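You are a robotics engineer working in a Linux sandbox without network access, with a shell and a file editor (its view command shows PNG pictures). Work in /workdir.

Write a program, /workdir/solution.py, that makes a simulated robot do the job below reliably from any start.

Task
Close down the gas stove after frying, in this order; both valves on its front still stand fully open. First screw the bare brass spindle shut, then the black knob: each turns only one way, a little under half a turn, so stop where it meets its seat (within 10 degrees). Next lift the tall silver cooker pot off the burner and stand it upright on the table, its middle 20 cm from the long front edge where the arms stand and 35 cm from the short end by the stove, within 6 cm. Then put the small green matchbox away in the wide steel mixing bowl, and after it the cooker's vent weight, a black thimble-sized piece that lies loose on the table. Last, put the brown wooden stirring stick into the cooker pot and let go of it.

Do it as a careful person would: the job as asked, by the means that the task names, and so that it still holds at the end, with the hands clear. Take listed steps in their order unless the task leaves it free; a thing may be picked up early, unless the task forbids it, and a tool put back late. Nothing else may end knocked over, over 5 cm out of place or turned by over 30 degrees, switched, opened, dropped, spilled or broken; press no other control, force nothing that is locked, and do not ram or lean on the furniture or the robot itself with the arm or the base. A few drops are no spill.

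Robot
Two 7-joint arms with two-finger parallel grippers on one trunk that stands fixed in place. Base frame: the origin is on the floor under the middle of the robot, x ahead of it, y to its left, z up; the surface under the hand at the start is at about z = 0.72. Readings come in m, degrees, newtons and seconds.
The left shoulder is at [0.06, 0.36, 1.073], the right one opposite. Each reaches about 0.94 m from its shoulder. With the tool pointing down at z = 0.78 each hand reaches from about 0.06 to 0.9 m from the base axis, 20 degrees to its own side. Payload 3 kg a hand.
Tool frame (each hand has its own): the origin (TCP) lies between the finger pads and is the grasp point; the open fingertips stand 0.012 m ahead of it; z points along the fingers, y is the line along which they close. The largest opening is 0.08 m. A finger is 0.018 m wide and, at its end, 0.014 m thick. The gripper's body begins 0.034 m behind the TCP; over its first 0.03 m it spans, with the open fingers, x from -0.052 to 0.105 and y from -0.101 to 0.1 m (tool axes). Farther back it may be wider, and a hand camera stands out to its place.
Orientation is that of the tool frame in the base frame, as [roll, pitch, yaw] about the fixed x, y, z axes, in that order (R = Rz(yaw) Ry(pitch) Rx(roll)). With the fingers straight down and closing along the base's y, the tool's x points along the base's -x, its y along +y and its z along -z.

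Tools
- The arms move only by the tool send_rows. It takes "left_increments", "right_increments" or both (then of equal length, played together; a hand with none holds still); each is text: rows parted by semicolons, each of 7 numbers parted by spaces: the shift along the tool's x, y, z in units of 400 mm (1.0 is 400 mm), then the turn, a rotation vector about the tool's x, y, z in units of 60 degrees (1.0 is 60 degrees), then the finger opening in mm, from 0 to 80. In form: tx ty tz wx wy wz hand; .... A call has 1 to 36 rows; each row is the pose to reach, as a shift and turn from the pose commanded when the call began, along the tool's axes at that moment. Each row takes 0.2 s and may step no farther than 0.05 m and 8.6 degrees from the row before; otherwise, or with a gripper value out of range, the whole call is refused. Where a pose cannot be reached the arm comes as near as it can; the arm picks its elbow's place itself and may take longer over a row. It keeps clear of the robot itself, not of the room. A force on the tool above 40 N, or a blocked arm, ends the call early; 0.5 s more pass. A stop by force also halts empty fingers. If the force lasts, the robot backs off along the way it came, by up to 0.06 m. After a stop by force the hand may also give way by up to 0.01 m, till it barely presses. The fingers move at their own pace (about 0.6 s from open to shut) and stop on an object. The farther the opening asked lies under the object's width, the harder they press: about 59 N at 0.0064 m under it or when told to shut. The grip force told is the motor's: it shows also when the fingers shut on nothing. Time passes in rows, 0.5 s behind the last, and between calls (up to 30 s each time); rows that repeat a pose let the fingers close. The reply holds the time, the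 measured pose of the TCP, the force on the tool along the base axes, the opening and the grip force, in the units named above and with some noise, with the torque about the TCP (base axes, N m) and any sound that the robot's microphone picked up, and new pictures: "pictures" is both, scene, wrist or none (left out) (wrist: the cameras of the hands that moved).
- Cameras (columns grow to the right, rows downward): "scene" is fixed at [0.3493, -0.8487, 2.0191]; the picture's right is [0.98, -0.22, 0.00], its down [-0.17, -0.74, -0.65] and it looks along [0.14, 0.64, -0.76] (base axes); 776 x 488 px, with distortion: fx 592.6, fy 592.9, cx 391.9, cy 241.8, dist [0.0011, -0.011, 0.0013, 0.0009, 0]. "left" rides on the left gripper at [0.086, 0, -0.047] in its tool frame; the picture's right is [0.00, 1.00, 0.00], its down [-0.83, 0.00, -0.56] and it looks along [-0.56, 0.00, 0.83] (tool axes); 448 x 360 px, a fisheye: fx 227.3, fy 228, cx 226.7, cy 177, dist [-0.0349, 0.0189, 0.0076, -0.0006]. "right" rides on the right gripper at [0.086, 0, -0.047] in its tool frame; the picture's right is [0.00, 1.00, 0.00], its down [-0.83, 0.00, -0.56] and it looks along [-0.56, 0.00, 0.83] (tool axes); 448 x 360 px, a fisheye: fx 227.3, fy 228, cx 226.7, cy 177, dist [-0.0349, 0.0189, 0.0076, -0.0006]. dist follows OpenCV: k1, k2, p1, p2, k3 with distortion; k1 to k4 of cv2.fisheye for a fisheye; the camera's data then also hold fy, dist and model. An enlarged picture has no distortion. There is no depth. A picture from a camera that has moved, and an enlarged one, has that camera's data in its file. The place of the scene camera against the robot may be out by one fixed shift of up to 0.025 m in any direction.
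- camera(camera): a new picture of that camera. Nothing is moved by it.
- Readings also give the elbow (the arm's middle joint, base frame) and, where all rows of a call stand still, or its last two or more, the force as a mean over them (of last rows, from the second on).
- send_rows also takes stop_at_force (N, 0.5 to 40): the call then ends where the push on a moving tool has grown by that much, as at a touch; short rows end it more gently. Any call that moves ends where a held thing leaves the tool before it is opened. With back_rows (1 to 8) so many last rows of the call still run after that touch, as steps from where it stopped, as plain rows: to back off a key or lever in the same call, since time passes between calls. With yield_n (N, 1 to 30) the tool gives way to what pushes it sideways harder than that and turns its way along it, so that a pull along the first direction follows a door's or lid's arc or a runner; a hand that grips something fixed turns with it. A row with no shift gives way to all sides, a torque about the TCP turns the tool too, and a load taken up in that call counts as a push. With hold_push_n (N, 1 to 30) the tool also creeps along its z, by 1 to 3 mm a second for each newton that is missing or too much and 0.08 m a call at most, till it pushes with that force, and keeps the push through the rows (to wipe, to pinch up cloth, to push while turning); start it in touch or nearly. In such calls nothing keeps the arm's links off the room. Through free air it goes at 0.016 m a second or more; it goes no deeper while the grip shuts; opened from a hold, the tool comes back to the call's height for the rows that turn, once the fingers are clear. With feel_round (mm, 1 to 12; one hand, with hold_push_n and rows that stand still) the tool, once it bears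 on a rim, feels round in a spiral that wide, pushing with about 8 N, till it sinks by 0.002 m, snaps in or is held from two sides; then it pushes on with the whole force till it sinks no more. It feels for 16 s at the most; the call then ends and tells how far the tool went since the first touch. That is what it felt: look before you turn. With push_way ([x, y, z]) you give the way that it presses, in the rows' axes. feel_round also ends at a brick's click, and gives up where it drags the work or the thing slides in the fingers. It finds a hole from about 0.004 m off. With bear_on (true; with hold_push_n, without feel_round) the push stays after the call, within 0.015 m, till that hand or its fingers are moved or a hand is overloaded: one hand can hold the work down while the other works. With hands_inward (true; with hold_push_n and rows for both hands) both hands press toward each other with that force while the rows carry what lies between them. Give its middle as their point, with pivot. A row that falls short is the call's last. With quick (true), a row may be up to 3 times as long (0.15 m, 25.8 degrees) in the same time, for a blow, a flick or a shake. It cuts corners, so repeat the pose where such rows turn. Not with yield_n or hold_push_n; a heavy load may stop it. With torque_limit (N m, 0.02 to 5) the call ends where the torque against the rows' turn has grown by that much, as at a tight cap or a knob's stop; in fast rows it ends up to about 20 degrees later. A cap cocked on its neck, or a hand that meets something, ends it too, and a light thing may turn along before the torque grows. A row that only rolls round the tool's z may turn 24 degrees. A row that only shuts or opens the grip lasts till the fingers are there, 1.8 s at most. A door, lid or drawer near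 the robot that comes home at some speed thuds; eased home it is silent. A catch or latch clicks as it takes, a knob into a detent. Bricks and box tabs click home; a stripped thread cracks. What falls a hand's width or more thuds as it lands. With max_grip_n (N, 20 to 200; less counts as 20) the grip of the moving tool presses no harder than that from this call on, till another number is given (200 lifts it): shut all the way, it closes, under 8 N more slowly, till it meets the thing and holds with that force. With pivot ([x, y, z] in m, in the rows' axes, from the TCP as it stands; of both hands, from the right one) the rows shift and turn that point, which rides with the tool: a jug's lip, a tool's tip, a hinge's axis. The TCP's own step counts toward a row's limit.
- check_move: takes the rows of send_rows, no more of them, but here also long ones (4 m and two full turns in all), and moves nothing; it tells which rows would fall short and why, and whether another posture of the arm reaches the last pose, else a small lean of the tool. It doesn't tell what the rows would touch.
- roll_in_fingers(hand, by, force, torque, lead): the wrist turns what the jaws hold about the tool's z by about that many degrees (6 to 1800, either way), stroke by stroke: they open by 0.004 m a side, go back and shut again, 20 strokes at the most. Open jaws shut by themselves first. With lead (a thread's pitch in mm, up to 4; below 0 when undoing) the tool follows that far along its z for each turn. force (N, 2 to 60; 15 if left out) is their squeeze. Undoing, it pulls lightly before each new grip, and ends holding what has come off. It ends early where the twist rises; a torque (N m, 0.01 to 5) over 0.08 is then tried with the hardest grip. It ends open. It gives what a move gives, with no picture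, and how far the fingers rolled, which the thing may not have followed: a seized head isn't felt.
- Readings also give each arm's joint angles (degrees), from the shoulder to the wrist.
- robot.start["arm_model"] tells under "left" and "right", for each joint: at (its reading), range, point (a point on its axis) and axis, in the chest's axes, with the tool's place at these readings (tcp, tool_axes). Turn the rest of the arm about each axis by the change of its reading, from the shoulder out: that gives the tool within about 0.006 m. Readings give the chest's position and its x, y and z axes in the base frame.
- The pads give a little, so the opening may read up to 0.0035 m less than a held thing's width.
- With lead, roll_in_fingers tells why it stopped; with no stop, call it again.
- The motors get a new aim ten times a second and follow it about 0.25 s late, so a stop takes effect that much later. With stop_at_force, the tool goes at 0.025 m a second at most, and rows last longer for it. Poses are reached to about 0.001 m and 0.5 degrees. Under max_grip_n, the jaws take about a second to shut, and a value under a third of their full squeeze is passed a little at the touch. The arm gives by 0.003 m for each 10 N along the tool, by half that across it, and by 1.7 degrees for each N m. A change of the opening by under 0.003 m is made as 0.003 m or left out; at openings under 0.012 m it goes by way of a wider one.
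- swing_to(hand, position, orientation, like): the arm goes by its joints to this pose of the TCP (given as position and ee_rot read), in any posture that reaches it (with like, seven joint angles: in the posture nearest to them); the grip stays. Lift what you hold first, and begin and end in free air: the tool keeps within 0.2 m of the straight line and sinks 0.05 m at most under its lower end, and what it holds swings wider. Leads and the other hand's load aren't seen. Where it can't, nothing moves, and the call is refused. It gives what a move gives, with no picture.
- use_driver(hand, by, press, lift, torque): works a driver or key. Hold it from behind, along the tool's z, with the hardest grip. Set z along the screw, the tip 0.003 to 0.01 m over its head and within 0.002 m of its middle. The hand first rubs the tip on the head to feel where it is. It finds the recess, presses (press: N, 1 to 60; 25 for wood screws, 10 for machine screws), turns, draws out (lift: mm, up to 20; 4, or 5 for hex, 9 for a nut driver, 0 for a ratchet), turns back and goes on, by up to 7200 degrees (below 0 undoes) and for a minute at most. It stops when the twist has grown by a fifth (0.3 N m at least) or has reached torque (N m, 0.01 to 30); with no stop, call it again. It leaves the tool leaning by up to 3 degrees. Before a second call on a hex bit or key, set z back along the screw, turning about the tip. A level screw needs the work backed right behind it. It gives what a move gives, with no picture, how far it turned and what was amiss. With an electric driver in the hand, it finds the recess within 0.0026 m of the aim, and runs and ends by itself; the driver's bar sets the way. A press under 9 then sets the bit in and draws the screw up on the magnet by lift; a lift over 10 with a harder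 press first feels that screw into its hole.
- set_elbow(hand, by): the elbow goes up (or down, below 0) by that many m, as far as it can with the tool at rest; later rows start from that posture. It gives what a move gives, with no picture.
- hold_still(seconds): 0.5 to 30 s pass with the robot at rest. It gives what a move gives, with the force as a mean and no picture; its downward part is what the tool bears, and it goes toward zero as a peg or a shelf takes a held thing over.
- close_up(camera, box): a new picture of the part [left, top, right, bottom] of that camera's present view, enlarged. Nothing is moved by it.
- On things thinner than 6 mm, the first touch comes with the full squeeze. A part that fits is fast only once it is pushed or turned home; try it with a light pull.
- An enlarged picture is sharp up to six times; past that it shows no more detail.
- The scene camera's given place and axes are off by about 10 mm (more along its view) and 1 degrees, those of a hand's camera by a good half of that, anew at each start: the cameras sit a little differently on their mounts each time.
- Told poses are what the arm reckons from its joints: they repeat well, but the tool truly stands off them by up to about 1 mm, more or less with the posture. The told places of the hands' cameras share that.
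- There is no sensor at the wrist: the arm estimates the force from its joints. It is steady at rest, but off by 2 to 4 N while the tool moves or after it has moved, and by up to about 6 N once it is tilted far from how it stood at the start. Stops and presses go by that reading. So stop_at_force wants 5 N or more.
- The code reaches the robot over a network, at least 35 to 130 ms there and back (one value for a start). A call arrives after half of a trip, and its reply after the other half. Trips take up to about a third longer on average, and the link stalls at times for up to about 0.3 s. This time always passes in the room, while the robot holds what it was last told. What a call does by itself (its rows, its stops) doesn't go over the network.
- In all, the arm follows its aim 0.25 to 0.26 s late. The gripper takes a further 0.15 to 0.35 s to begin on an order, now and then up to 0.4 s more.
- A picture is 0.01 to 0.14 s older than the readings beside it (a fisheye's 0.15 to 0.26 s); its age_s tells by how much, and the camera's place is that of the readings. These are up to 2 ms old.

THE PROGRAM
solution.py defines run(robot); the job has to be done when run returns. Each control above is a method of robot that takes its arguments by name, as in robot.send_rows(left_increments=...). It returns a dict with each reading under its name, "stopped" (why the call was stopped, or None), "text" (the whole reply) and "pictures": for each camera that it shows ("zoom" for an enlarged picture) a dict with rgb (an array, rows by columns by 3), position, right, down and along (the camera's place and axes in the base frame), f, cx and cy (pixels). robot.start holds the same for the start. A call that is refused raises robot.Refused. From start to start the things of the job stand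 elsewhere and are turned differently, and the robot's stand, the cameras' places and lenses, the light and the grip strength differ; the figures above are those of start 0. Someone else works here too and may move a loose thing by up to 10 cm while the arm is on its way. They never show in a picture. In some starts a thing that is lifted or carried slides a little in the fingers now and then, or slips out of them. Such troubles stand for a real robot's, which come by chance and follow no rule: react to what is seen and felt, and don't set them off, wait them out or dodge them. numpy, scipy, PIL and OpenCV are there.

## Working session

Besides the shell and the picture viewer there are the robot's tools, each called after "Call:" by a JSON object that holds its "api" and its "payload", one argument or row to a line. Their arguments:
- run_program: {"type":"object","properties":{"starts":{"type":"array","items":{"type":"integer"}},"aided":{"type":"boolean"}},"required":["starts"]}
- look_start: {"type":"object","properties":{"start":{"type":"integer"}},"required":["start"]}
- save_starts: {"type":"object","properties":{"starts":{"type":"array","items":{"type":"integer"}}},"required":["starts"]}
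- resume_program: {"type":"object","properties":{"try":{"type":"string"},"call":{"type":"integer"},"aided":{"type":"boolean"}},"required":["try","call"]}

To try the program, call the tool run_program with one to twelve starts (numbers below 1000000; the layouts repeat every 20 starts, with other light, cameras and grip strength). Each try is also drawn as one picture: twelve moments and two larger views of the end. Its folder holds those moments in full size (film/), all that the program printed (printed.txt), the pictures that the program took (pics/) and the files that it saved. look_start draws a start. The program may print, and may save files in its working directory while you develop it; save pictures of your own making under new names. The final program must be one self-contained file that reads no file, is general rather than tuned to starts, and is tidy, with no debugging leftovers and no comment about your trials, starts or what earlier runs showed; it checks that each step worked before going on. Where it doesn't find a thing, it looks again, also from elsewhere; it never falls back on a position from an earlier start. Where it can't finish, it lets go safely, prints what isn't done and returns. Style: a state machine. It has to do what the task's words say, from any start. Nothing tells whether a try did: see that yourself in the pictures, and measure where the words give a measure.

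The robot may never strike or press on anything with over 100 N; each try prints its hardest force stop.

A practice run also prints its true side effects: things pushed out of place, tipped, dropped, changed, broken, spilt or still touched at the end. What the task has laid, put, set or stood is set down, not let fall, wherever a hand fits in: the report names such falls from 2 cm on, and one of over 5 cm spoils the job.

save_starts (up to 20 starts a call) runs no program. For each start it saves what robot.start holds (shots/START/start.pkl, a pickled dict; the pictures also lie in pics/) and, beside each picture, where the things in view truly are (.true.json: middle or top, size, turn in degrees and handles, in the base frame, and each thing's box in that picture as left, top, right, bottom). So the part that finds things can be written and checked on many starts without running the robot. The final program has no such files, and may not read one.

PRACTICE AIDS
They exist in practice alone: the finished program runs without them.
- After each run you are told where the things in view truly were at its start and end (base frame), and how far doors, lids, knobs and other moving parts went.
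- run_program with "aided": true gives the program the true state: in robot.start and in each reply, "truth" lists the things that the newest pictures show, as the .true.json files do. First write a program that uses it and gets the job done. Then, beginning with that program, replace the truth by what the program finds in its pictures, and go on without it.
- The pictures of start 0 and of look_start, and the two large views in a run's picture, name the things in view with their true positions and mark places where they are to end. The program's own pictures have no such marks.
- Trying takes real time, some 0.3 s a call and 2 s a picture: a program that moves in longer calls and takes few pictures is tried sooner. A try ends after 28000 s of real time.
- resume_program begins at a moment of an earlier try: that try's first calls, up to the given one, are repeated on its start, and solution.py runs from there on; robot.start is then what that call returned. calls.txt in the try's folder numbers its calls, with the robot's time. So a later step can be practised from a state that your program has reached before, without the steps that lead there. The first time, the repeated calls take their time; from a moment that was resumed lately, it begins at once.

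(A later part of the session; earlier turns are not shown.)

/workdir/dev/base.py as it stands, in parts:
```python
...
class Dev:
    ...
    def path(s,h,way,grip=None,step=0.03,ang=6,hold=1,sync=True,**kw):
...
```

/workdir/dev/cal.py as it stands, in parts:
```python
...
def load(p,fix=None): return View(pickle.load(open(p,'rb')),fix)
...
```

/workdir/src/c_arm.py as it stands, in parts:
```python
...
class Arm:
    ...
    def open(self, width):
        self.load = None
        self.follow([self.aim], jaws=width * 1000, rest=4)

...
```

```bash
cd /workdir && cat src/b4_room.py src/d_plan.py; cat dev/e_head.py; cat /tmp/body.py
```

```text
# ---------------------------------------------------------------- room for the hand

def block(xs, ys, zs, spacing=0.007):
    """Points on the faces of a box."""
    spans = [np.linspace(low, high, math.ceil(abs(high - low) / spacing) + 1) for low, high in (xs, ys, zs)]
    points = np.stack(np.meshgrid(*spans, indexing="ij"), -1)
    inner = np.zeros(points.shape[:3], bool)
    inner[1:-1, 1:-1, 1:-1] = True
    return points[~inner]


HAND_BODY = np.vstack([block((-0.018, 0.018), (-0.102, 0.102), (-0.034, -0.034)),
                       block((-0.022, 0.022), (-0.102, 0.102), (-0.042, -0.042)),
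                       block((-0.031, 0.031), (-0.102, 0.102), (-0.060, -0.100), 0.016),
                       block((-0.052, -0.030), (-0.014, 0.014), (-0.043, -0.078), 0.012),
                       block((0.073, 0.107), (-0.013, 0.013), (-0.040, -0.073), 0.012),
                       block((-0.040, 0.040), (-0.040, 0.040), (-0.110, -0.170), 0.03)])
FINGER = np.vstack([block((-0.009, 0.009), (0.0, 0.015), (0.012, -0.006)),
                    block((-0.010, 0.010), (0.010, 0.026), (-0.018, -0.030), 0.01)])


def hand_points(opening):
    """Points on the gripper, in the tool frame."""
    finger = FINGER + Y * opening / 2
    return np.vstack([HAND_BODY, finger, finger * [1, -1, 1]])


Vessel = namedtuple("Vessel", "floor mouth radius")      # its radii: inside below, inside above, outside
VESSELS = {"pot": Vessel(0.088, 0.095, POT_RADIUS), "bowl": Vessel(0.047, 0.070, BOWL_RADIUS)}
SIZES = {"matchbox": BOX_SIZE, "weight": WEIGHT_SIZE, "stick": STICK_SIZE}


def side_gap(name, thing, points):
    """How far points are from a thing, seen from above."""
    if name in VESSELS:
        return radius_from(thing.centre, points) - VESSELS[name].radius
    local = np.abs((points - thing.centre) @ turn(Z, thing.heading))[..., :2] - np.divide(SIZES[name][:2], 2)
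    return np.linalg.norm(np.maximum(local, 0), axis=-1) + np.minimum(local.max(axis=-1), 0)


def thing_points(name, thing):
    """Points on a small thing that lies on the table."""
    length, width, height = SIZES[name]
    return thing.centre + block((-length / 2, length / 2), (-width / 2, width / 2), (-height, 0), 0.012) \
        @ turn(Z, thing.heading).T


def lift_over_wall(name, thing, points, margin):
    """How much higher points must be to stay off the wall of a vessel."""
    floor, mouth, outside = VESSELS[name]
    radius, rim = radius_from(thing.centre, points), thing.centre[2]
    wall = np.interp(radius + margin, [floor, mouth], [TABLE_Z, rim + margin])
    return (wall - points[:, 2])[radius < outside + margin].max(initial=0.0)


class Kitchen:
    """What is known of the table, the stove and the things."""

    def __init__(self):
        self.corner = None
        self.stove_front = None
        self.valves = {}
        self.things = {}
        self.box_in_bowl = None
        self.sights = []
        self.vacated = []

    def on_table(self, points, margin):
        return ((points[..., 0] > self.corner[0] + margin) & (points[..., 1] < self.corner[1] - margin)
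                & (points[..., 0] < self.stove_front - margin))

    def may_lie(self, name, point):
        """Whether a thing can lie at a point: on the table, and not where another one is."""
        return self.on_table(point, -0.012) and all(
            side_gap(other, thing, point) > 0 for other, thing in self.things.items() if other != name)

    def stove_gap(self, points):
        """The distances from the stove: its leaning panel, the two valves and the cooktop over the knob."""
        spindle, knob = self.valves["spindle"], self.valves["knob"]
        ahead, above = self.stove_front - points[:, 0], points[:, 2] - STOVE_TOP
        panel = np.max([ahead, above, (points - spindle) @ PANEL_OUT], axis=0)
        cooktop = np.max([ahead, above, points[:, 1] - (spindle[1] + knob[1]) / 2], axis=0)
        valves = [np.linalg.norm(points - foot - PANEL_OUT * 0.008, axis=1) - radius
                  for foot, radius in ((spindle, 0.016), (knob, 0.028))]
        return np.min([panel, cooktop, *valves], axis=0)

    def gap(self, points, without=(), things=None):
        """The least distance of points from the stove and the things of the job."""
        gaps = [self.stove_gap(points).min()]
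        for name, thing in (things or self.things).items():
            if name not in without:
                gaps.append(np.maximum(side_gap(name, thing, points), points[:, 2] - thing.centre[2]).min())
        return min(gaps)

    def map_clutter(self, views):
        """Note where each view shows the bare table: nothing stands on the way there."""
        self.sights, self.vacated = [], list(self.things.items())
        for view in views:
            plan = Plan(view, np.array([0.5, -0.1, TABLE_Z]), (0.4, 0.75), 0.004)
            tint = np.ptp(np.log(plan.smooth(plan.rgb, 0.003)), axis=-1)
            rough = np.hypot(*np.gradient(plan.light))
            odd = ((tint > 0.3) | (rough > 0.13) | (plan.light > 0.55) | (plan.light < -1.15)) & self.on_table(plan.points, 0.02)
            odd = cv2.morphologyEx(odd.astype(np.uint8), cv2.MORPH_CLOSE, np.ones((5, 5), np.uint8))
            odd = cv2.morphologyEx(odd, cv2.MORPH_OPEN, np.ones((3, 3), np.uint8))
            hidden = plan.points[..., 0] > self.stove_front - 0.005
            self.sights.append((view.position, plan, plan.seen & (odd == 0) & ~hidden))

    def clutter(self, points):
        """How many points may be inside one of the other things that stand on the table.

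        Outlines make things seem higher than they are, so high points are tested higher still.
        """
        points = points[points[:, 2] < CLUTTER_TOP]
        points = points + Z * np.clip(points[:, 2:] - TABLE_Z - 0.01, 0, 0.04)
        for name, thing in self.vacated:
            points = points[side_gap(name, thing, points) > (0.025 if name in VESSELS else 0.008)]
        for eye, plan, bare in self.sights:
            behind = eye + (points - eye) * ((eye[2] - TABLE_Z) / (eye[2] - points[:, 2:]))
            cells = np.round((behind - plan.points[0, 0])[:, :2] / plan.grain).astype(int)
            rows, columns = np.clip(cells, 0, np.subtract(bare.shape, 1)).T
            points = points[~bare[rows, columns]]
        return len(points)


# ---------------------------------------------------------------- planning

Grasp = namedtuple("Grasp", "arm position axes width opening")
PITCHES = (0, 15, -15, 30, -30)
LIFTS = (0.0, 0.03, 0.06, 0.1)


def crowding(gap):
    """The cost of passing something so closely."""
    return 100.0 if gap < 0.002 else 2 * max(0.0, 1 - gap / 0.03) ** 2


def lookout(point, axes, height):
    """The pose of a tool turned like this whose camera sees a point clear of the fingers, from this much higher."""
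    eye = axes @ unit([-0.32, 0, 1])
    return point - eye * height / -eye[2] - axes @ CAMERA_AT, axes


def holds_on(name, thing, anywhere):
    """Where and how the fingers can close on a thing: (cost, point, yaw, width)."""
    if name == "weight":
        return [(0.0, thing.centre, yaw, WEIGHT_SIZE[1]) for yaw in range(0, 360, 15)]
    if name == "matchbox":
        return [(quarter % 2 * 1.5, thing.centre, thing.heading + 90 * quarter, BOX_SIZE[1 - quarter % 2])
                for quarter in range(4)]
    places = np.linspace(-0.07, 0.07, 5) if anywhere else (-0.07, 0.07)
    return [(3 * abs(along) if anywhere else 0.2 * (along > 0) + 0.5 * ((along > 0) != (flip > 0)),
             thing.centre + level(thing.heading) * along, thing.heading + flip, 0.02 + along * 0.05)
            for along in places for flip in (0, 180)]


def grasps(kitchen, arms, name, thing, anywhere=False, things=None):
    """The ways to take a thing off the table with their costs, best first."""
    found = []
    for cost, point, yaw, width in holds_on(name, thing, anywhere):
        opening = width + (0.012 if name == "matchbox" else 0.018)
        for pitch in PITCHES:
            axes = downward(yaw, pitch)
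            hand = hand_points(opening) @ axes.T
            position = at_height(point, TABLE_Z + 0.002 - (FINGER @ axes[2]).min())
            swept = np.vstack([position + hand + Z * lift for lift in LIFTS])
            gap = min(kitchen.gap(swept, (name,), things), position[2] + (HAND_BODY @ axes[2]).min() - TABLE_Z)
            room = crowding(gap) + math.sqrt(kitchen.clutter(position + hand)) / 6
            slant = abs(pitch) / (15 if name == "stick" else 40)
            found += [(cost + room + slant + arm.strain(position, axes), Grasp(arm, position, axes, width, opening))
                      for arm in arms]
    return sorted((entry for entry in found if entry[0] < 20), key=lambda entry: entry[0])


def first_reached(arm_of, entries, way_of, most=40):
    """The first of some ranked entries whose way the arm can go."""
    return next((entry for _, entry in entries[:most] if arm_of(entry).reaches(way_of(entry))), None)


def places_in_bowl(kitchen, arm):
    """Poses that bring the held thing as low into the bowl as the hand allows, best first.

    The matchbox lies toward one side, which leaves room for the weight beside it.
    """
    bowl, load, found = kitchen.things["bowl"], arm.load, []
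    hand = hand_points(load.width + RELEASE)
    ring = bowl.centre + np.array([level(angle) for angle in range(0, 360, 10)]) * 0.029
    for yaw in range(0, 360, 15):
        for pitch in PITCHES:
            axes = downward(yaw, pitch)
            held = load.points @ axes.T
            middle = held.mean(axis=0)
            if load.name == "matchbox":
                length = np.append(np.linalg.svd((held - middle)[:, :2], full_matrices=False)[2][0], 0)
                spots = [bowl.centre + length * side for side in (-0.011, 0.011)]
            elif kitchen.box_in_bowl is None:
                spots = [bowl.centre]
            else:
                spots = [ring[side_gap("matchbox", kitchen.box_in_bowl, ring).argmax()]]
            for spot in spots:
                position = at_height(spot - middle, BOWL_FLOOR - held[:, 2].min())
                position = position + Z * lift_over_wall("bowl", bowl, position + hand @ axes.T, 0.004)
                fall = position[2] + middle[2] - SIZES[load.name][2] / 2 - BOWL_FLOOR
                tilt = np.ptp(held[:, 2]) - SIZES[load.name][2]
                gap = kitchen.gap(position + hand @ axes.T, ("bowl", load.name))
                if fall < 0.035 and gap > 0.004:
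                    room = crowding(gap) + math.sqrt(kitchen.clutter(position + hand @ axes.T)) / 3
                    found.append((100 * fall + 40 * tilt + room + arm.strain(position, axes), (position, axes)))
    return sorted(found, key=lambda entry: entry[0])


def places_in_pot(kitchen, arm):
    """Poses that stand the held stick on the pot's floor, as flat as the hand allows, best first."""
    pot, load, found = kitchen.things["pot"], arm.load, []
    hand = hand_points(load.width + RELEASE)
    side = 1 if load.points[:, 0].mean() < 0 else -1
    for yaw in range(0, 360, 15):
        for pitch in range(-10, 80, 2):
            axes = downward(yaw, side * pitch)
            held = load.points @ axes.T
            way = level(yaw) * side
            slope = np.ptp(held[:, 2])
            foot = pot.centre + way * (0.08 - (held @ way).max()) - np.cross(Z, way) * (held @ np.cross(Z, way)).mean()
            position = at_height(foot, TABLE_Z + 0.005 - held[:, 2].min())
            if held[held[:, 2].argmin()] @ way > 0 and slope < 0.16 \
                    and lift_over_wall("pot", pot, position + np.vstack([hand @ axes.T, held]), 0.005) == 0:
                found.append((10 * slope + arm.strain(position, axes), (position, axes)))
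                break
    return sorted(found, key=lambda entry: entry[0])


def free_places(kitchen, arm, things, reachers):
    """Poses that lay the held thing where it has room and the reachers can take it again, best first."""
    load, found = arm.load, []
    hand = hand_points(load.width + RELEASE)
    here, frame = arm.aim
    for x in kitchen.corner[0] + np.arange(0.05, 0.31, 0.04):
        for y in kitchen.corner[1] - np.arange(0.05, 1.0, 0.04):
            for swing in range(-180, 180, 30):
                axes = turn(Z, swing - heading(frame[:, 1]) + 90) @ frame
                held = load.points @ axes.T
                position = np.array([x, y, TABLE_Z]) - at_height(held.mean(axis=0), held[:, 2].min())
                strain = arm.strain(position, axes)
                if strain > 1 or not kitchen.on_table(position + held, 0.03).all():
                    continue
                room = min(kitchen.gap(position + held, (load.name,), things), 0.2)
                if room > 0.03:
                    far = sum(max(0.0, abs(apart((x, y), other.shoulder) - 0.47) - 0.12) for other in reachers)
                    found.append((strain + 10 * (far - room) + 0.5 * apart(position, here), (position, axes)))
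    return [(cost, (position, axes)) for cost, (position, axes) in sorted(found, key=lambda entry: entry[0])[:150]
            if kitchen.gap(position + hand @ axes.T, (load.name,)) > 0.015
            and kitchen.clutter(position + np.vstack([hand, load.points]) @ axes.T + Z * 0.003) < 5]


def pot_spot(kitchen, without):
    """Where the pot is to stand: near its goal, and clear of the things around."""
    goal = at_height(kitchen.corner + [POT_FROM_FRONT, -POT_FROM_END, 0], TABLE_Z + POT_HEIGHT)
    others = [(name, thing) for name, thing in kitchen.things.items() if name not in ("pot", *without)]

    def room(spot):
        return min((side_gap(name, thing, spot) - POT_RADIUS for name, thing in others), default=1.0)

    spots = [goal + level(angle) * radius for radius in (0, 0.01, 0.02, 0.03, 0.04) for angle in range(0, 360, 20)]
    best = min(spots, key=lambda spot: 0.6 * apart(spot, goal) - min(room(spot), 0.025))
    return best, room(best)


# The knob sits too deep under the cooktop for a grip, so a corner of the shut
# fingers pushes its fin round: one corner for the first stroke, another for the rest.
PUSH_CORNERS = (np.array([-0.008, -0.014, 0.012]), np.array([0.008, -0.014, 0.012]))
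PUSH_LEANS = np.array([[80, -23, 11, 38], [120, -27, 17, 39], [150, -29, 17, 41]], float)
LAST_LEAN = (-16, 1, 44)
SHUT_FINGERS = block((-0.008, 0.008), (-0.014, 0.014), (-0.006, 0.012), 0.001)


def push_pose(pivot, stroke, angle, lead=0.0):
    """The pose whose fingertip touches the fin at this angle, and presses into it by lead."""
    radius, depth = 0.013, 0.021
    lean = [np.interp(angle, PUSH_LEANS[:, 0], column) for column in PUSH_LEANS.T[1:]] if stroke == 0 else LAST_LEAN
    axes, corner = facing_panel(*lean), PUSH_CORNERS[stroke]
    along, behind = dial(angle), dial(angle + 90)
    finger = (SHUT_FINGERS - corner) @ axes.T
    beside_fin = (finger @ PANEL_OUT + depth < FIN_TOP - 0.001) & (finger @ along + radius < FIN_REACH - 0.001)
    aside = FIN_HALF_WIDTH - (finger[beside_fin] @ behind).min() - lead
    return pivot + PANEL_OUT * depth + along * radius + behind * aside - axes @ corner, axes




def run(robot):
    J=Job.__new__(Job); J.robot=robot; arm=Arm(robot,'left'); arm.mount=np.array([ 0.0036, -0.0044, -0.0007, -0.008 , -0.0004, -0.0072]); J.slot=None; J.spindle_turned=0
    tip=np.array([0.6521,0.2721,0.8005]); arm.jaws=24
    send=robot.send_rows
    class R:
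        Refused=robot.Refused
        def __getattr__(s,k): return getattr(robot,k)
        def send_rows(s,**kw):
            r=send(**kw); t=r['text']
            if any(w in t.lower() for w in('sound','click','heard','thud')): log('   SOUND',[l for l in t.split('\n') if any(w in l.lower() for w in('sound','click','heard','thud'))])
            return r
    arm.robot=R()
    back=tip+PANEL_OUT*0.027; hold=tip-PANEL_OUT*0.003
    first=turn(PANEL_OUT,10)@facing_panel(0,40,0)
    def slot(tag):
        arm.open(0.024); arm.move(back,first,step=0.015); J.read_slot(arm,tip); log(tag,'slot',J.slot); return J.slot
    def st(tag): log('   ',tag,arm.opening,arm.readings['gripper_force'],arm.force,np.array(arm.readings['torque']))
    def grip(f,shut=True,force=200):
        arm.move(back,f); arm.feel_to(hold,force=10)
        if shut: arm.shut(force); st('shut')
    def rot(f,angles,off=np.zeros(3),**kw):
        poses=[(hold+turn(PANEL_OUT,a)@off,turn(PANEL_OUT,a)@f) for a in angles]
        r=arm.robot.send_rows(**arm._rows(poses),**kw); arm.take(r); arm.aim=arm.pose if r['stopped'] else poses[-1]; st('rot %s %s'%(angles[-1],r['stopped']))
    def reset():
        if J.slot<85:
            f=turn(PANEL_OUT,-30)@facing_panel(0,40,0); grip(f); rot(f,np.linspace(0,min(93-J.slot,45),9)[1:]); slot('reset')
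    def truth():
        r=robot.camera(camera='scene')
        return [t['now'] for t in r['truth'] if 'spindle' in t['name']] if isinstance(r.get('truth'),list) else [t['now'] for t in r['truth']['things'] if 'spindle' in t['name']]
    def truthw():
        r=robot.camera(camera='left'); T=r['truth'] if isinstance(r.get('truth'),list) else r['truth']['things']
        return [t['now'] for t in T if 'spindle' in t['name']]
    def steps(f,angles):
        for a in angles:
            arm.follow([(hold,turn(PANEL_OUT,a)@f)],rest=1); log('  at',a,truthw(),arm.opening,arm.force,np.dot(arm.readings['torque'],PANEL_OUT))
    def go(poses,**kw):
        for i in range(0,len(poses),36):
            r=arm.robot.send_rows(**arm._rows(poses[i:i+36]),**kw); arm.take(r); arm.aim=arm.pose if r['stopped'] else poses[i:i+36][-1]
            if r['stopped']: log('   stopped',r['stopped']); break
    def uo(v): return np.round(np.array([PANEL_UP,PANEL_OUT,Y])@v,1)
    def drag(tag,p,f,n,d,press=14,steps=12,step=0.001):
        # p: touching pose; n: push direction; d: drag direction
        arm.move(p-n*0.004,f,step=0.008); F0=arm.force; k=-0.004
        while -(arm.force-F0)@n<press and k<0.02:
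            k+=0.0015; arm.follow([(p+n*k,f)],rest=1)
        p0=arm.pose[0]; seq=[]
        for j in range(1,steps+1):
            arm.follow([(p+n*k+d*step*j,f)],rest=1); G=-(arm.force-F0); seq.append((round(G@n),round(G@d,1),round((arm.pose[0]-p0)@d*1000,1)))
            if seq[-1][2]>2.5: break
        log(tag,seq); arm.follow([(arm.pose[0]-n*0.006,f)],rest=1)
    arm.shut()
    f=facing_panel(0,25,0); local=np.array([-0.008,0.006,0.012])
    def pose(a,depth): g=turn(PANEL_OUT,a)@f; return tip-PANEL_OUT*depth-g@local,g
    arm.move(*pose(0,-0.008))
    arm.follow([pose(0,0.0105)],step=0.003,rest=1); log('press',uo(arm.force),truthw())
    go([pose(-a,0.0105) for a in np.linspace(0,24,13)[1:]]); log('turned',uo(arm.force),truthw())
    arm.follow([pose(-24,-0.008)]); arm.move(*pose(0,-0.008))
    drag('tip edge on spindle end',pose(0,0)[0],f,-PANEL_OUT,Y,press=18)
    f=facing_panel(0,40,0); arm.move(back,f)
    p=tip-PANEL_OUT*0.004-f[:,2]*0.004+Y*0.0178
    arm.move(p+PANEL_OUT*0.03+Y*0.004,f)
    drag('outer side on spindle',p,f,-Y,PANEL_OUT)
    arm.move(p+PANEL_OUT*0.04+Y*0.004,f)
    arm.travel(np.array([0.45,0.33,0.76]),downward(0))
    drag('tips on table',np.array([0.45,0.33,0.7324]),downward(0),-Z,Y)
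    f=downward(-90); h=np.array([0.833-0.098,0.253,0.98])
    arm.travel(h+Z*0.06,f,jaws=50); arm.move(h-Z*0.004,step=0.006); arm.shut(20); F0=arm.force; p0=arm.pose[0]; seq=[]; h=arm.aim[0]
    for k in range(1,14):
        arm.follow([(h-Z*0.001*k,f)],rest=1); seq.append((round((arm.force-F0)@Z),round((p0-arm.pose[0])@Z*1000,1)))
        if seq[-1][1]>3 or seq[-1][0]>30: break
    log('pot rim',arm.readings['gripper_force'],arm.opening,seq); arm.follow([arm.pose]); arm.open(0.05); arm.move(h+Z*0.06)
```

```bash
cd /workdir && ls runs | tail -30 && cat runs/036*/log.txt | cut -c1-600; cat runs/036*/printed.txt | tail -5; cat runs/035*/log.txt | cut -c1-400 | tail -30
```

```text
021_start3
022_start0
022_start12
022_start17
022_start18
022_start3
022_start8
023_start18
024_start18
025_start18
026_start18
027_start18
028_start18
029_start18
030_start18
031_start0
031_start100
031_start101
031_start102
031_start103
031_start104
031_start105
031_start106
031_start17
031_start18
032_start18
033_start18
034_start18
035_start18
036_start18
press [ 1.1 35.7  1. ] [127.9]
turned [ 4.  34.   1.3] [127.9]
tip edge on spindle end [(23, 0.1, 0.0), (24, 2.3, 0.1), (23, 4.0, 0.1), (22, 5.8, 0.2), (24, 6.2, 0.2), (23, 7.4, 0.2), (21, 8.9, 0.3), (23, 10.8, 0.3), (21, 11.3, 1.0), (21, 12.3, 1.5), (20, 14.6, 1.5), (22, 13.2, 3.5)]
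outer side on spindle [(15, 4.3, -0.1), (14, 6.9, 0.0), (14, 9.7, 0.0), (14, 13.3, 0.3), (14, 13.4, 0.3), (13, 14.3, 2.3), (12, 15.4, 3.1)]
tips on table [(14, 2.1, 0.0), (14, 5.5, 0.0), (14, 7.8, 0.0), (14, 11.0, 0.0), (13, 13.1, 0.1), (13, 13.5, 1.5), (13, 13.6, 1.5), (13, 14.0, 3.0)]
pot rim 20.0 0.0158 [(1, 0.2), (1, 0.2), (3, 0.2), (5, 0.2), (6, 0.2), (8, 0.2), (10, 0.2), (12, 0.2), (13, 0.2), (15, 1.0), (16, 1.2), (17, 1.2), (18, 1.2)]
 pushed 0.008 [ 9.5 13.3  1.9] [ 0.4  0.4 -1.4]
 wedge 6 [89.4] 0.008 [ 9.  15.2  2.7] [ 0.8  0.1 -1.2]
 wedge 12 [89.4] 0.0078 [ 9.1 14.7  3.2] [ 0.6  0.  -1.4]
 wedge 18 [89.4] 0.0078 [10.3 13.2 -0.4] [ 0.9  0.1 -1.3]
 wedge 24 [89.4] 0.0078 [11.2 13.   0.6] [ 1.  -0.1 -1.4]
 wedge 30 [89.3] 0.0076 [11.  13.2 -0.4] [ 0.9  0.1 -1.8]
 wedge 36 [89.3] 0.0076 [11.1 12.5 -1.4] [ 1.1  0.  -1.9]
released [89.3]
push in [(3, 0.0), (7, 0.0), (11, 0.0), (16, 0.0), (17, 0.0), (21, 0.0), (25, 0.0), (27, 0.0), (29, 0.1), (29, 1.3), (30, 2.2), (30, 3.4)]
time_s: 204.4
left_position: [0.6549, 0.2718, 0.7986]
left_ee_rot: [-129.2, -33.1, -66.2]
left_force: [-1.8, -0.6, 4.5]
left_mean force: [-1.24, -1.06, 4.92]
left_torque: [0.26, 0.37, 0.2]
left_opening: 0.0141
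left_gripper_force: 0.0
left_joint angles: [-13.2, 34.1, 21.1, 124.5, -163.6, 37.1, -70.9]
left_elbow: [0.3011, 0.3859, 1.2921]
right_position: [0.2411, -0.6598, 1.18]
right_ee_rot: [-180.0, -0.2, 179.8]
right_force: [-0.8, 0.6, 0.6]
right_mean force: [-0.63, 0.36, 0.57]
right_torque: [-0.09, -0.13, -0.04]
right_opening: 0.08
right_gripper_force: 0.0
right_joint angles: [-19.5, -44.8, -28.6, 137.2, -19.9, 84.4, -38.3]
right_elbow: [-0.1151, -0.34, 1.3479]
chest position: [0.0002, 0.000
[89.6]
```

```bash
cd /workdir && python3 -c "
import json
T=json.load(open('shots/18/pics/000_scene.true.json')) if __import__('os').path.exists('shots/18/pics/000_scene.true.json') else None
import glob
print(glob.glob('shots/18/*')+glob.glob('shots/18/pics/*'))
print(json.dumps(T)[:3500])
"; cat src/b1_calib.py
```

```text
['shots/18/start.pkl', 'shots/18/pics', 'shots/18/pics/000_scene.png', 'shots/18/pics/000_left.json', 'shots/18/pics/000_left.png', 'shots/18/pics/000_scene.json', 'shots/18/pics/000_scene.true.json', 'shots/18/pics/000_right.true.json', 'shots/18/pics/000_right.png', 'shots/18/pics/000_left.true.json', 'shots/18/pics/000_right.json']
{"time_s": 0.0, "things": [{"name": "brass gas spindle", "centre": [0.661, 0.272, 0.795], "handles": [[0.657, 0.272, 0.798]], "moves": "turns", "axis": [-0.85, 0.0, 0.53], "pivot": [0.671, 0.272, 0.788], "now": 160.0, "shut_open": [0.0, 160.0], "box": [283, 374, 294, 379]}, {"name": "black gas knob", "centre": [0.661, -0.092, 0.795], "handles": [[0.657, -0.092, 0.798]], "moves": "turns", "axis": [-0.85, 0.0, 0.53], "pivot": [0.671, -0.092, 0.788], "now": 160.0, "shut_open": [0.0, 160.0], "box": [371, 236, 389, 257]}, {"name": "pressure cooker pot", "centre": [0.833, 0.253, 0.913], "size": [0.22, 0.22, 0.135], "yaw": -90.0, "tilt": 0, "foot_top_z":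 [0.845, 0.98], "box": [107, 212, 263, 359]}, {"name": "cooking table", "top": [0.535, -0.316, 0.72], "size": [1.478, 0.704], "yaw": -90.0}, {"name": "matchbox", "centre": [0.572, 0.228, 0.727], "size": [0.05, 0.036, 0.015], "yaw": -42.0, "tilt": 0, "foot_top_z": [0.72, 0.735], "box": [337, 381, 367, 417]}, {"name": "steel mixing bowl", "centre": [0.28, -0.371, 0.751], "size": [0.146, 0.146, 0.062], "yaw": 90.0, "tilt": 0, "foot_top_z": [0.72, 0.782], "box": [551, 204, 617, 258]}, {"name": "cooker vent weight", "centre": [0.469, -0.473, 0.729], "size": [0.019, 0.019, 0.018], "yaw": 102.0, "tilt": 0, "foot_top_z": [0.72, 0.738], "box": [505, 194, 513, 204]}, {"name": "wooden stirring stick", "centre": [0.452, 0.157, 0.724], "size": [0.2, 0.024, 0.009], "yaw": -94.0, "tilt": 0, "foot_top_z": [0.72, 0.729], "box": [401, 350, 457, 440]}, {"name": "power key", "centre": [0.694, -0.147, 0.898], "handles": [[0.693, -0.147, 0.9]], "moves": "slides", "axis": [0.22, -0.01, -0.98], "now": -0.0, "shut_open": [0.0, 0.002], "box": [373, 185, 380, 191]}, {"name": "plus key", "centre": [0.703, -0.107, 0.9], "handles": [[0.703, -0.107, 0.901]], "moves": "slides", "axis": [0.22, -0.01, -0.98], "now": -0.0, "shut_open": [0.0, 0.002], "box": [361, 193, 368, 199]}, {"name": "blue jar lid", "centre": [0.598, -0.189, 0.838], "size": [0.081, 0.081, 0.028], "yaw": -90.0, "tilt": 0, "foot_top_z": [0.824, 0.853], "box": [407, 198, 445, 229]}, {"name": "minus key", "centre": [0.709, -0.017, 0.9], "handles": [[0.709, -0.017, 0.901]], "moves": "slides", "axis": [0.22, -0.01, -0.98], "now": -0.0, "shut_open": [0.0, 0.002], "box": [338, 217, 345, 223]}, {"name": "egg", "centre": [0.823, -0.102, 0.927], "size": [0.042, 0.042, 0.056], "yaw": 169.0, "tilt": 94, "foot_top_z": [0.897, 0.956], "box": [298, 164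, 321, 185]}, {"name": "egg", "centre": [0.83, -0.048, 0.927], "size": [0.042, 0.042, 0.056], "yaw": 22.0, "tilt": 94, "foot_top_z": [0.897, 0.956], "box": [283, 174, 304, 198]}, {"name": "turmeric jar", "centre": [0.598, -0.189, 0.781], "size": [0.085, 0.085, 0.122], "yaw": -90.0, "tilt": 0, "foot_top_z": [0.72, 0.842], "box": [406, 218, 444, 264]}]}
# ---------------------------------------------------------------- edges

def edge_pixels(view, points, aside, reach, signed=True):
    """Where the picture has its strongest edge near each point of a model.

    The search runs up to reach pixels along the way from points to aside; a
    signed search wants it to get brighter that way. Returns the pixels, the
    ways searched and the strengths.
    """
    pixels = view.project(points)
    ways = view.project(aside) - pixels
    along = np.gradient(pixels, axis=0)
    along /= np.linalg.norm(along, axis=1, keepdims=True)
    ways -= along * np.sum(ways * along, axis=1, keepdims=True)
    ways /= np.linalg.norm(ways, axis=1, keepdims=True)
    steps = np.arange(-reach, reach + 0.1, 0.25)
    lines = pixels[:, None] + ways[:, None] * steps[:, None]
    profile = sum(view.brightness(lines + along[:, None] * shift) for shift in (-1.5, 0, 1.5)) / 3
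    slope = gaussian_filter1d(profile, 4.0, axis=1, order=1, mode="nearest") * 4
    slope = slope if signed else np.abs(slope)
    return pixels + ways * steps[slope.argmax(axis=1), None], ways, slope.max(axis=1)


# The two borders between a finger's black pad and its white shank, in the tool
# frame, with y counted from the pad's face.
PAD_BORDERS = np.array([[[0.0081, 0.0107, -0.0050], [0.0079, 0.0107, 0.0080]],
                        [[0.0070, 0.0076, -0.0058], [-0.0070, 0.0080, -0.0055]]])
TOWARD_WHITE = np.array([[0.0, 0.0015, 0.0], [0.0, 0.0012, -0.0010]])
MOUNT_SPREAD = np.array([0.005] * 3 + [0.008] * 3)


def pad_borders(finger):
    """Points along the borders of one wide open finger, and with each the step onto the white."""
    for (start, end), step in zip(PAD_BORDERS, TOWARD_WHITE):
        mirror = np.array([1, finger, 1])
        yield (np.linspace(start, end, 16) + Y * WIDEST / 2) * mirror, step * mirror


def fit_mount(views):
    """How a hand camera really sits, or None.

    views holds an enlarged picture of each wide open finger, by its side.
    """
    borders = [(view, points, step) for finger, view in views.items() for points, step in pad_borders(finger)]

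    def mounted(mount):
        for view in views.values():
            view.place(CAMERA_AT, CAMERA_AXES, mount)

    def misses(mount, found):
        mounted(mount)
        return np.concatenate([np.sum((view.project(points) - pixels) * ways, axis=1)
                               for (view, points, _), (pixels, ways, _) in zip(borders, found)])

    mounted(np.zeros(6))
    span = np.arange(-0.018, 0.0181, 0.001)
    shifts = np.stack(np.meshgrid(span, span, span), -1).reshape(-1, 3)
    contrast = np.zeros(len(shifts))
    for view, points, step in borders:
        seen = points[::5] - shifts[:, None] @ CAMERA_AXES.T
        white, black = (view.brightness(view.project(seen + side * step)) + 10 for side in (1, -1))
        contrast += np.clip(np.log(white / black), -0.5, 0.8).mean(axis=1)
    near = cv2.blur(contrast.reshape((len(span),) * 3), (3, 3)).ravel()
    mount = np.concatenate([shifts[(contrast + near).argmax()], np.zeros(3)])
    for reach in (24, 8, 4):
        mounted(mount)
        found = [edge_pixels(view, points, points + step, reach) for view, points, step in borders]
        mount = least_squares(lambda m: np.concatenate([misses(m, found), 0.5 * m / MOUNT_SPREAD]),
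                              mount, loss="soft_l1", f_scale=0.5, x_scale=0.001).x
    return mount if np.mean(np.abs(misses(mount, found)) < 1.5) > 0.8 else None
```

```bash
cd /workdir && for r in 023 024 025 026 027 028 029 030 032 033 034 035; do echo == $r; grep -iE "shut|flip|inline|in-line" runs/${r}_start18/log.txt | head -8 | cut -c1-160; done; ls dev
```

```text
== 023
  shut 0.0069 50.3 [-1.5 -1.9  1.9] -0.141 [-0.1441 -0.5    -0.1102]
  shut 0.0069 51.4 [ 1.3 -1.8  2.1] -0.1071 [ 0.4559 -0.4    -0.0102]
  shut 0.0069 51.2 [-1.4 -1.6  2.2] 0.054 [ 0.0117 -0.5    -0.4205]
  shut 0.0069 50.8 [-0.9 -1.6  1.7] 0.0838 [-0.0441 -0.3    -0.5102]
  shut 0.0069 51.1 [ 0.2 -2.9  3.2] -0.1431 [ 0.0559 -0.6    -0.3102]
  shut 0.0069 50.6 [-0.2 -2.8  1.8] -0.0572 [ 0.2 -0.6 -0.4]
== 024
== 025
  shut 0.0069 51.5 [-0.4 -2.8  6.3] -0.3816 [-0.0961 -0.3     0.2598]
  shut 0.0069 50.9 [-0.7 -2.   5.1] -0.1654 [ 0.2039 -0.2    -0.1402]
== 026
    shut 0.0069 50.5 [-1.1 -0.5  3. ] [-0.22  0.14  0.07]
    shut 0.0069 50.7 [ 0.4 -3.4  2.1] [0.3  0.15 0.19]
    shut 0.0069 50.7 [-0.9 -2.5  2.9] [ 0.18 -0.08  0.09]
    shut 0.0069 50.7 [-1.6 -1.7  2.1] [ 0.08 -0.26  0.14]
    shut 0.0069 51.5 [ 0.  -3.2  2.4] [0.16 0.2  0.1 ]
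    shut 0.0069 51.0 [-1.1 -1.5  1.7] [0.15 0.2  0.01]
    shut 0.0069 51.0 [ 0.8 -3.2  0.9] [ 0.09  0.16 -0.03]
    shut 0.0069 50.6 [-1.2 -4.4  4.8] [0.65 0.14 0.31]
== 027
    shut 0.0069 51.4 [ 0.6 -1.7  2.3] [0.19 0.23 0.11] [-0.2441 -0.5    -0.4102]
    shut 0.0069 51.2 [-0.4 -2.8  2.6] [0.11 0.06 0.18] [-0.0441 -0.3    -0.4102]
    shut 0.0069 51.4 [ 0.2 -3.1  2. ] [0.17 0.18 0.22] [ 0.1559 -0.3    -0.6102]
== 028
    shut 0.0069 26.3 [-1.5 -0.4  4. ] [ 0.06 -0.07  0.08]
    shut 0.0069 31.0 [-0.6  1.2  2. ] [ 0.02  0.08 -0.05]
    shut 0.0069 46.1 [-0.9 -0.2  3.7] [0.22 0.04 0.15]
    shut 0.0069 51.1 [-2.3 -2.   0.4] [-0.04 -0.14  0.12]
    shut 0.0069 50.9 [-0.8 -3.2  2.1] [ 0.29 -0.05  0.11]
== 029
    shut 0.0069 51.3 [-0.2 -2.1  2.2] [ 0.09 -0.08  0.  ]
== 030
    shut 0.0069 22.5 [-1.3 -3.   2.4] [ 0.2  -0.02  0.21]
== 032
== 033
    shut 0.0069 50.7 [ 0.3 -2.4  0.7] [0.19 0.16 0.08]
    shut 0.0069 51.3 [ 0.  -2.8  2.4] [0.15 0.05 0.1 ]
== 034
    shut 0.0069 50.9 [-1.4 -2.4  5.8] [ 0.2   0.37 -0.01]
== 035
    shut 0.0069 50.7 [ 0.3 -2.4  0.7] [0.19 0.16 0.08]
base.py
cal.py
clr.py
clr2.py
clr3.py
ds.py
e1.py
e10.py
e11.py
e12.py
e13.py
e14.py
e15.py
e2.py
e3.py
e4.py
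e5.py
e6.py
e7.py
e8.py
e9.py
e_head.py
ed.py
fing.py
geo.py
geo2.py
geo3.py
kin.py
kin2.py
lay.py
lg.sh
push.py
push2.py
push3.py
rv.py
t1.py
t2.py
t3.py
t4.py
t5.py
t6.py
t7.py
t8.py
t9.py
```

```bash
cd /workdir && ls runs/034_start18 runs/029_start18; cat runs/034_start18/log.txt | cut -c1-220; echo; cat runs/029_start18/log.txt | cut -c1-220; echo; cat runs/033_start18/log.txt | cut -c1-220; tail -25 runs/034_start18/calls.txt | cut -c1-200; cat dev/kin.py | head -60
```

```text
runs/029_start18:
calls.txt
film
film.png
log.txt
pics
printed.txt
solution.py

runs/034_start18:
calls.txt
film
film.png
log.txt
pics
printed.txt
solution.py
[122.9, -54.2, -120.5, 133.3, -160.8, 48.6, -27.7]
    shut 0.0069 50.9 [-1.4 -2.4  5.8] [ 0.2   0.37 -0.01]
[127.9]
    rot -71 None 0.0069 51.0 [-3.2 -0.5  4.2] [0.3  0.37 0.35]
[113.7] [147.2, -40.6, -141.0, 125.8, -161.7, 40.6, -77.6] 2.5
[113.7]

    shut 0.0069 51.3 [-0.2 -2.1  2.2] [ 0.09 -0.08  0.  ]
[128.0]
  at 3 [131.0] 0.0069 [-1.3 -1.6  1.8] -0.2958
  at 6 [133.4] 0.0069 [-1.2 -2.   1.4] -0.3275
  at 9 [136.0] 0.0069 [-0.7 -1.7  2.3] -0.3413
  at 12 [139.0] 0.0069 [-2.1 -2.2  2.1] -0.1018
  at 15 [141.4] 0.0069 [-0.5 -2.1  2.5] -0.141
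  at 18 [143.2] 0.0069 [-1.8 -1.8  3.5] -0.264
  at 21 [143.7] 0.0069 [ 0.1 -3.3  2.4] -0.0498
  at 24 [143.7] 0.0069 [ 1.1 -4.4  2.2] -0.14
  at 21 [141.9] 0.0069 [ 0.3 -3.8  2.1] -0.1643
  at 18 [141.8] 0.0069 [ 1.5 -5.2  1.7] -0.1368
  at 15 [141.8] 0.0069 [ 2.  -3.5  1.5] -0.1845
  at 12 [141.8] 0.0069 [ 0.4 -4.7  1.5] -0.0339
  at 9 [141.8] 0.0069 [ 0.9 -4.2  1.2] -0.0435
  at 6 [140.1] 0.0069 [ 0.4 -3.8  1. ] -0.0657
  at 3 [138.1] 0.0069 [ 0.4 -4.8  1.9] -0.0795
  at 0 [135.5] 0.0069 [ 1.  -3.4  2.7] 0.0201
  at -3 [132.8] 0.0069 [ 0.9 -4.   2.9] 0.0562
  at -6 [130.6] 0.0069 [ 0.8 -2.4  2.8] 0.0244
  at -9 [127.4] 0.0069 [ 2.  -4.4  2.3] -0.1007
  at -12 [124.9] 0.0069 [ 1.8 -3.9  2.2] -0.1336
  at -15 [122.3] 0.0069 [ 1.  -2.2  1.7] 0.0456
  at -18 [119.7] 0.0069 [ 0.2 -2.9  1.1] 0.0541
  at -21 [117.2] 0.0069 [-0.2 -2.1  1.6] -0.1261
  at -24 [114.3] 0.0069 [ 1.1 -2.2  1.8] -0.0329
  at -27 [111.9] 0.0069 [ 0.6 -1.7  2.4] 0.0307
  at -30 [111.6] 0.0069 [ 1.3 -0.1  1.8] 0.2385
  at -33 [111.6] 0.0069 [-0.1  0.3  1.1] 0.0891
  at -36 [111.6] 0.0069 [-1.1 -0.2  2.4] 0.0392
  at -39 [111.6] 0.0069 [3.  0.1 2.3] 0.2046
  at -42 [110.2] 0.0069 [ 0.5 -0.1  3. ] 0.2321
  at -45 [107.9] 0.0069 [0.5 1.5 2.9] 0.0986
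  at -48 [105.5] 0.0069 [-0.4  1.4  3.2] 0.2184
  at -51 [102.5] 0.0069 [1.8 2.2 2.8] 0.1982
  at -54 [100.2] 0.0069 [0.8 1.9 4. ] 0.2905
end slot 100

    shut 0.0069 50.7 [ 0.3 -2.4  0.7] [0.19 0.16 0.08]
[(0, -0.16, 0.0069), (2, -0.69, 0.0071), (4, -0.76, 0.0073), (6, -0.73, 0.008), (8, -0.84, 0.0084), (10, -1.0, 0.009), (8, -0.95, 0.0084), (6, -0.85, 0.008), (4, -0.96, 0.0076), (2, -0.59, 0.0071), (0, -0.12, 0.0069)]
    rot -30.0 None 0.0069 51.1 [ 2.3 -3.7  2. ] [-0.3   0.27  0.13]
plain [89.5] 0.0069 [ 2.3 -3.7  2. ] [ 0.4559 -0.8     0.9898]
   released 89.5
    shut 0.0069 51.3 [ 0.  -2.8  2.4] [0.15 0.05 0.1 ]
progressive pry [89.5] 0.0095 [-3.2 -0.2  1.7] [-0.5441  1.2    -0.7102]
   released 89.6
stop left stopped in row 5 (left hand): the force on the tool passed its limit at 40 N (the readings are from after the stop); the commanded pose is now the measured one [0.6516 0.2727 0.8001] [-4.4 -1.7  2.7] 0.0302
59 68.5 s camera
60 68.7 s close_up
61 70.6 s send_rows
62 72.0 s send_rows
63 72.2 s camera
64 72.3 s close_up
65 74.3 s send_rows
66 76.9 s send_rows
67 79.2 s send_rows
68 82.0 s send_rows
69 84.1 s send_rows
70 85.7 s send_rows
71 92.6 s send_rows
72 97.5 s send_rows
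73 98.9 s send_rows
74 100.5 s send_rows
75 103.2 s send_rows
76 103.3 s camera
77 104.5 s hold_still
78 105.7 s send_rows
79 105.8 s camera
80 107.0 s hold_still
81 109.0 s send_rows
82 110.6 s send_rows
83 110.7 s camera
import pickle,numpy as np
from scipy.spatial.transform import Rotation as Rot
from scipy.optimize import least_squares
np.set_printoptions(precision=3, suppress=True, linewidth=160)
def rot(axis,deg): a=np.asarray(axis,float); return Rot.from_rotvec(a/np.linalg.norm(a)*np.radians(deg)).as_matrix()
class Kin:
    def __init__(s,m,chest):
        s.at=np.array(m['at']); s.lim=np.array(m['range']); s.pt=np.array(m['point'])+chest; s.ax=np.array(m['axis']); s.ax/=np.linalg.norm(s.ax,axis=1,keepdims=True)
        s.tcp=np.array(m['tcp'])+chest; s.R=Rot.from_matrix(np.array(m['tool_axes']).T).as_matrix()
    def fk(s,q):
        R=np.eye(3); t=np.zeros(3); P=[];A=[]
        Rs=Rot.from_rotvec(s.ax*np.radians(q-s.at)[:,None]).as_matrix()
        for i in range(7):
            P.append(R@s.pt[i]+t); A.append(R@s.ax[i])
            t=t+R@(s.pt[i]-Rs[i]@s.pt[i]); R=R@Rs[i]
        return R@s.tcp+t,R@s.R,np.array(P),np.array(A)
    def ik(s,p,R,q,it=60):
        q=np.array(q,float)
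        for _ in range(it):
            t,Rt,P,A=s.fk(q); e=np.r_[p-t,0.3*Rot.from_matrix(R@Rt.T).as_rotvec()]
            if np.abs(e).max()<1e-5: return q
            J=np.r_[np.cross(A,t-P).T,0.3*A.T]; d=np.degrees(J.T@np.linalg.solve(J@J.T+1e-5*np.eye(6),e))
            q=np.clip(q+d*min(1,20/np.abs(d).max()),s.lim[:,0],s.lim[:,1])
        return None
    def margin(s,q): return np.minimum(q-s.lim[:,0],s.lim[:,1]-q).min()
st=pickle.load(open('/workdir/shots/0/start.pkl','rb'))
K={h:Kin(st['arm_model'][h],np.array(st['chest position'])) for h in('left','right')}
a=np.array([-0.848,0,0.530]); a/=np.linalg.norm(a); u=np.array([a[2],0,-a[0]]); Y=np.array([0,1.,0])
def frame(z,y): return np.stack([np.cross(y,z),y,z],1)
def fam(h,p,R,n=150,seed=0):
    rng=np.random.default_rng(seed); k=K[h]; S=[]
    for _ in range(n):
        q=k.ik(p,R,rng.uniform(k.lim[:,0],k.lim[:,1])*[0.7,1,0.7,1,1,1,1])
        if q is not None and abs(q[0])<110: S.append(q)
    S.sort(key=k.margin,reverse=True); out=[]
    for q in S:
        if all(np.abs(q-o).max()>45 for o in out): out.append(q)
    return out
if __name__=='__main__':
    print(K['left'].fk(np.array([-7.9, 32.9, 16.3, 124.6, -163.8, 36.4, 4.5]))[0])
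    for off in ((0,-0.05,0),(0.1,0.1,0)):
        for name,p in (('spindle',np.array([0.671,0.272,0.788])+a*0.02),('knob',np.array([0.671,-0.05,0.788])+a*0.03)):
            print(off,name)
            for q in fam('left',p+off,frame(-a,-Y))[:6]:
                P=K['left'].fk(q)[2]; print('   ',q.round(0),round(K['left'].margin(q)),'elbow',P[3],'wrist',P[5])
```

```bash
cd /workdir && sed -n '/def uo(v)/,$p' runs/034_start18/solution.py; echo ------; sed -n '/def uo(v)/,$p' runs/035_start18/solution.py
```

```text
------
    def uo(v): return np.round(np.array([PANEL_UP,PANEL_OUT,Y])@v,1)
    # 1 slow
    f=turn(PANEL_OUT,10)@facing_panel(0,40,0); grip(f); log('start',truthw())
    for k in range(4):
        go([(hold,turn(PANEL_OUT,-a)@f) for a in np.linspace(6*k,6*k+6,13)[1:]]); log('slow',6*k+6,truthw(),uo(arm.force))
    arm.open(0.02); arm.move(back,first,step=0.015); log('released',truthw())
    # 2 wedge
    for lean,th,push in((58,12,0.007),(58,-12,0.007)):
        f0=turn(PANEL_OUT,10)@facing_panel(0,lean,0); e=np.cross(PANEL_OUT,f0[:,1]); f=turn(e,th)@f0
        local=np.array([0.003,0,0.008])
        def pose(a,p): g=turn(PANEL_OUT,a)@f; return tip-g@(local-Z*p),g
        log('fingers point to y',round(f[1,2]-f0[1,2],2))
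        arm.jaws=16; arm.move(*pose(0,-0.02)); arm.move(*pose(0,0),step=0.005); arm.shut(); F0=arm.force
        arm.follow([pose(0,push)],step=0.003,rest=1); log(' pushed',arm.opening,uo(arm.force-F0),uo((arm.pose[0]-pose(0,0)[0])*1000))
        for k in range(6):
            go([pose(-a,push) for a in np.linspace(6*k,6*k+6,5)[1:]]); log(' wedge',6*k+6,truthw(),arm.opening,uo(arm.force-F0),uo((arm.pose[0]-pose(-6*k-6,0)[0])*1000))
        arm.follow([arm.pose]); arm.open(0.016); arm.move(*pose(-36,-0.02)); arm.move(back,first); log('released',truthw())
    # 3 slip force at full grip, pushing in
    h=tip+PANEL_OUT*0.004; arm.move(h,first,step=0.006); arm.shut(); F0=arm.force; p0=arm.pose[0]; seq=[]
    for k in range(1,16):
        arm.follow([(h-PANEL_OUT*0.001*k,first)],rest=1); seq.append((round((arm.force-F0)@PANEL_OUT),round((p0-arm.pose[0])@PANEL_OUT*1000,1)))
        if seq[-1][1]>3 or seq[-1][0]>34: break
    log('push in',seq); arm.follow([arm.pose]); arm.open(0.024); arm.move(back,first)
    # 4 roll_in_fingers
    f=facing_panel(0,0,180+10)
    arm.move(np.array([0.52,0.272,0.95]),downward(0)); arm.move(np.array([0.52,0.272,0.95]),downward(-165))
    arm.move(tip+PANEL_OUT*0.1,f); arm.move(back,f); arm.move(hold,step=0.006)
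    r=robot.roll_in_fingers(hand='left',by=60,force=60,torque=1.0); log(r['text'][:700]); log(truthw())
```

```bash
cd /workdir && tail -16 runs/034_start18/solution.py; echo ----; cat runs/035_start18/log.txt | cut -c1-250 | head -20; grep -n "roll" runs/0{23,24,25,26,27,28,30}_start18/calls.txt | head
```

```text
    def truth():
        r=robot.camera(camera='scene')
        return [t['now'] for t in r['truth'] if 'spindle' in t['name']] if isinstance(r.get('truth'),list) else [t['now'] for t in r['truth']['things'] if 'spindle' in t['name']]
    def truthw():
        r=robot.camera(camera='left'); T=r['truth'] if isinstance(r.get('truth'),list) else r['truth']['things']
        return [t['now'] for t in T if 'spindle' in t['name']]
    def steps(f,angles):
        for a in angles:
            arm.follow([(hold,turn(PANEL_OUT,a)@f)],rest=1); log('  at',a,truthw(),arm.opening,arm.force,np.dot(arm.readings['torque'],PANEL_OUT))
    f=facing_panel(0,0,180+29)
    arm.move(np.array([0.52,0.272,0.95]),downward(0)); arm.move(np.array([0.52,0.272,0.95]),downward(-165))
    arm.move(tip+PANEL_OUT*0.1,f); arm.move(back,f); log(arm.readings['joint angles'])
    arm.move(hold,step=0.006); arm.shut(); st('shut'); log(truthw())
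    t=robot.hold_still(seconds=0.5)['time_s']
    rot(f,[-24*0.99,-47.5,-71]); log(truthw(),arm.readings['joint angles'],robot.hold_still(seconds=0.5)['time_s']-t)
    arm.open(0.024); arm.move(back); log(truthw())
----
    shut 0.0069 50.7 [ 0.3 -2.4  0.7] [0.19 0.16 0.08]
start [90.5]
slow 6 [89.6] [ 2.   1.  -1.4]
slow 12 [89.5] [ 2.1 -0.8 -2.7]
slow 18 [89.5] [ 2.5  0.  -2.9]
slow 24 [89.4] [ 2.2  0.1 -1.7]
released [89.4]
fingers point to y -0.11
 pushed 0.0084 [ 7.1 14.1  2.8] [-0.6 -0.1  0.7]
 wedge 6 [89.4] 0.0084 [ 7.3 14.4  2.4] [-0.2 -0.2  0.8]
 wedge 12 [89.4] 0.008 [ 7.4 14.9  3.4] [0.2 0.1 0.5]
 wedge 18 [89.4] 0.0082 [ 9.9 14.9  2.4] [ 0.4 -0.3  0.5]
 wedge 24 [89.4] 0.008 [ 9.6 12.5  2.2] [ 1.  -0.3  0.4]
 wedge 30 [89.4] 0.0078 [10.  11.3  0.1] [ 0.9 -0.1  0.2]
 wedge 36 [89.4] 0.008 [11.9  9.2 -0.5] [ 1.5 -0.3 -0.1]
released [89.4]
fingers point to y 0.11
 pushed 0.008 [ 9.5 13.3  1.9] [ 0.4  0.4 -1.4]
 wedge 6 [89.4] 0.008 [ 9.  15.2  2.7] [ 0.8  0.1 -1.2]
 wedge 12 [89.4] 0.0078 [ 9.1 14.7  3.2] [ 0.6  0.  -1.4]
```

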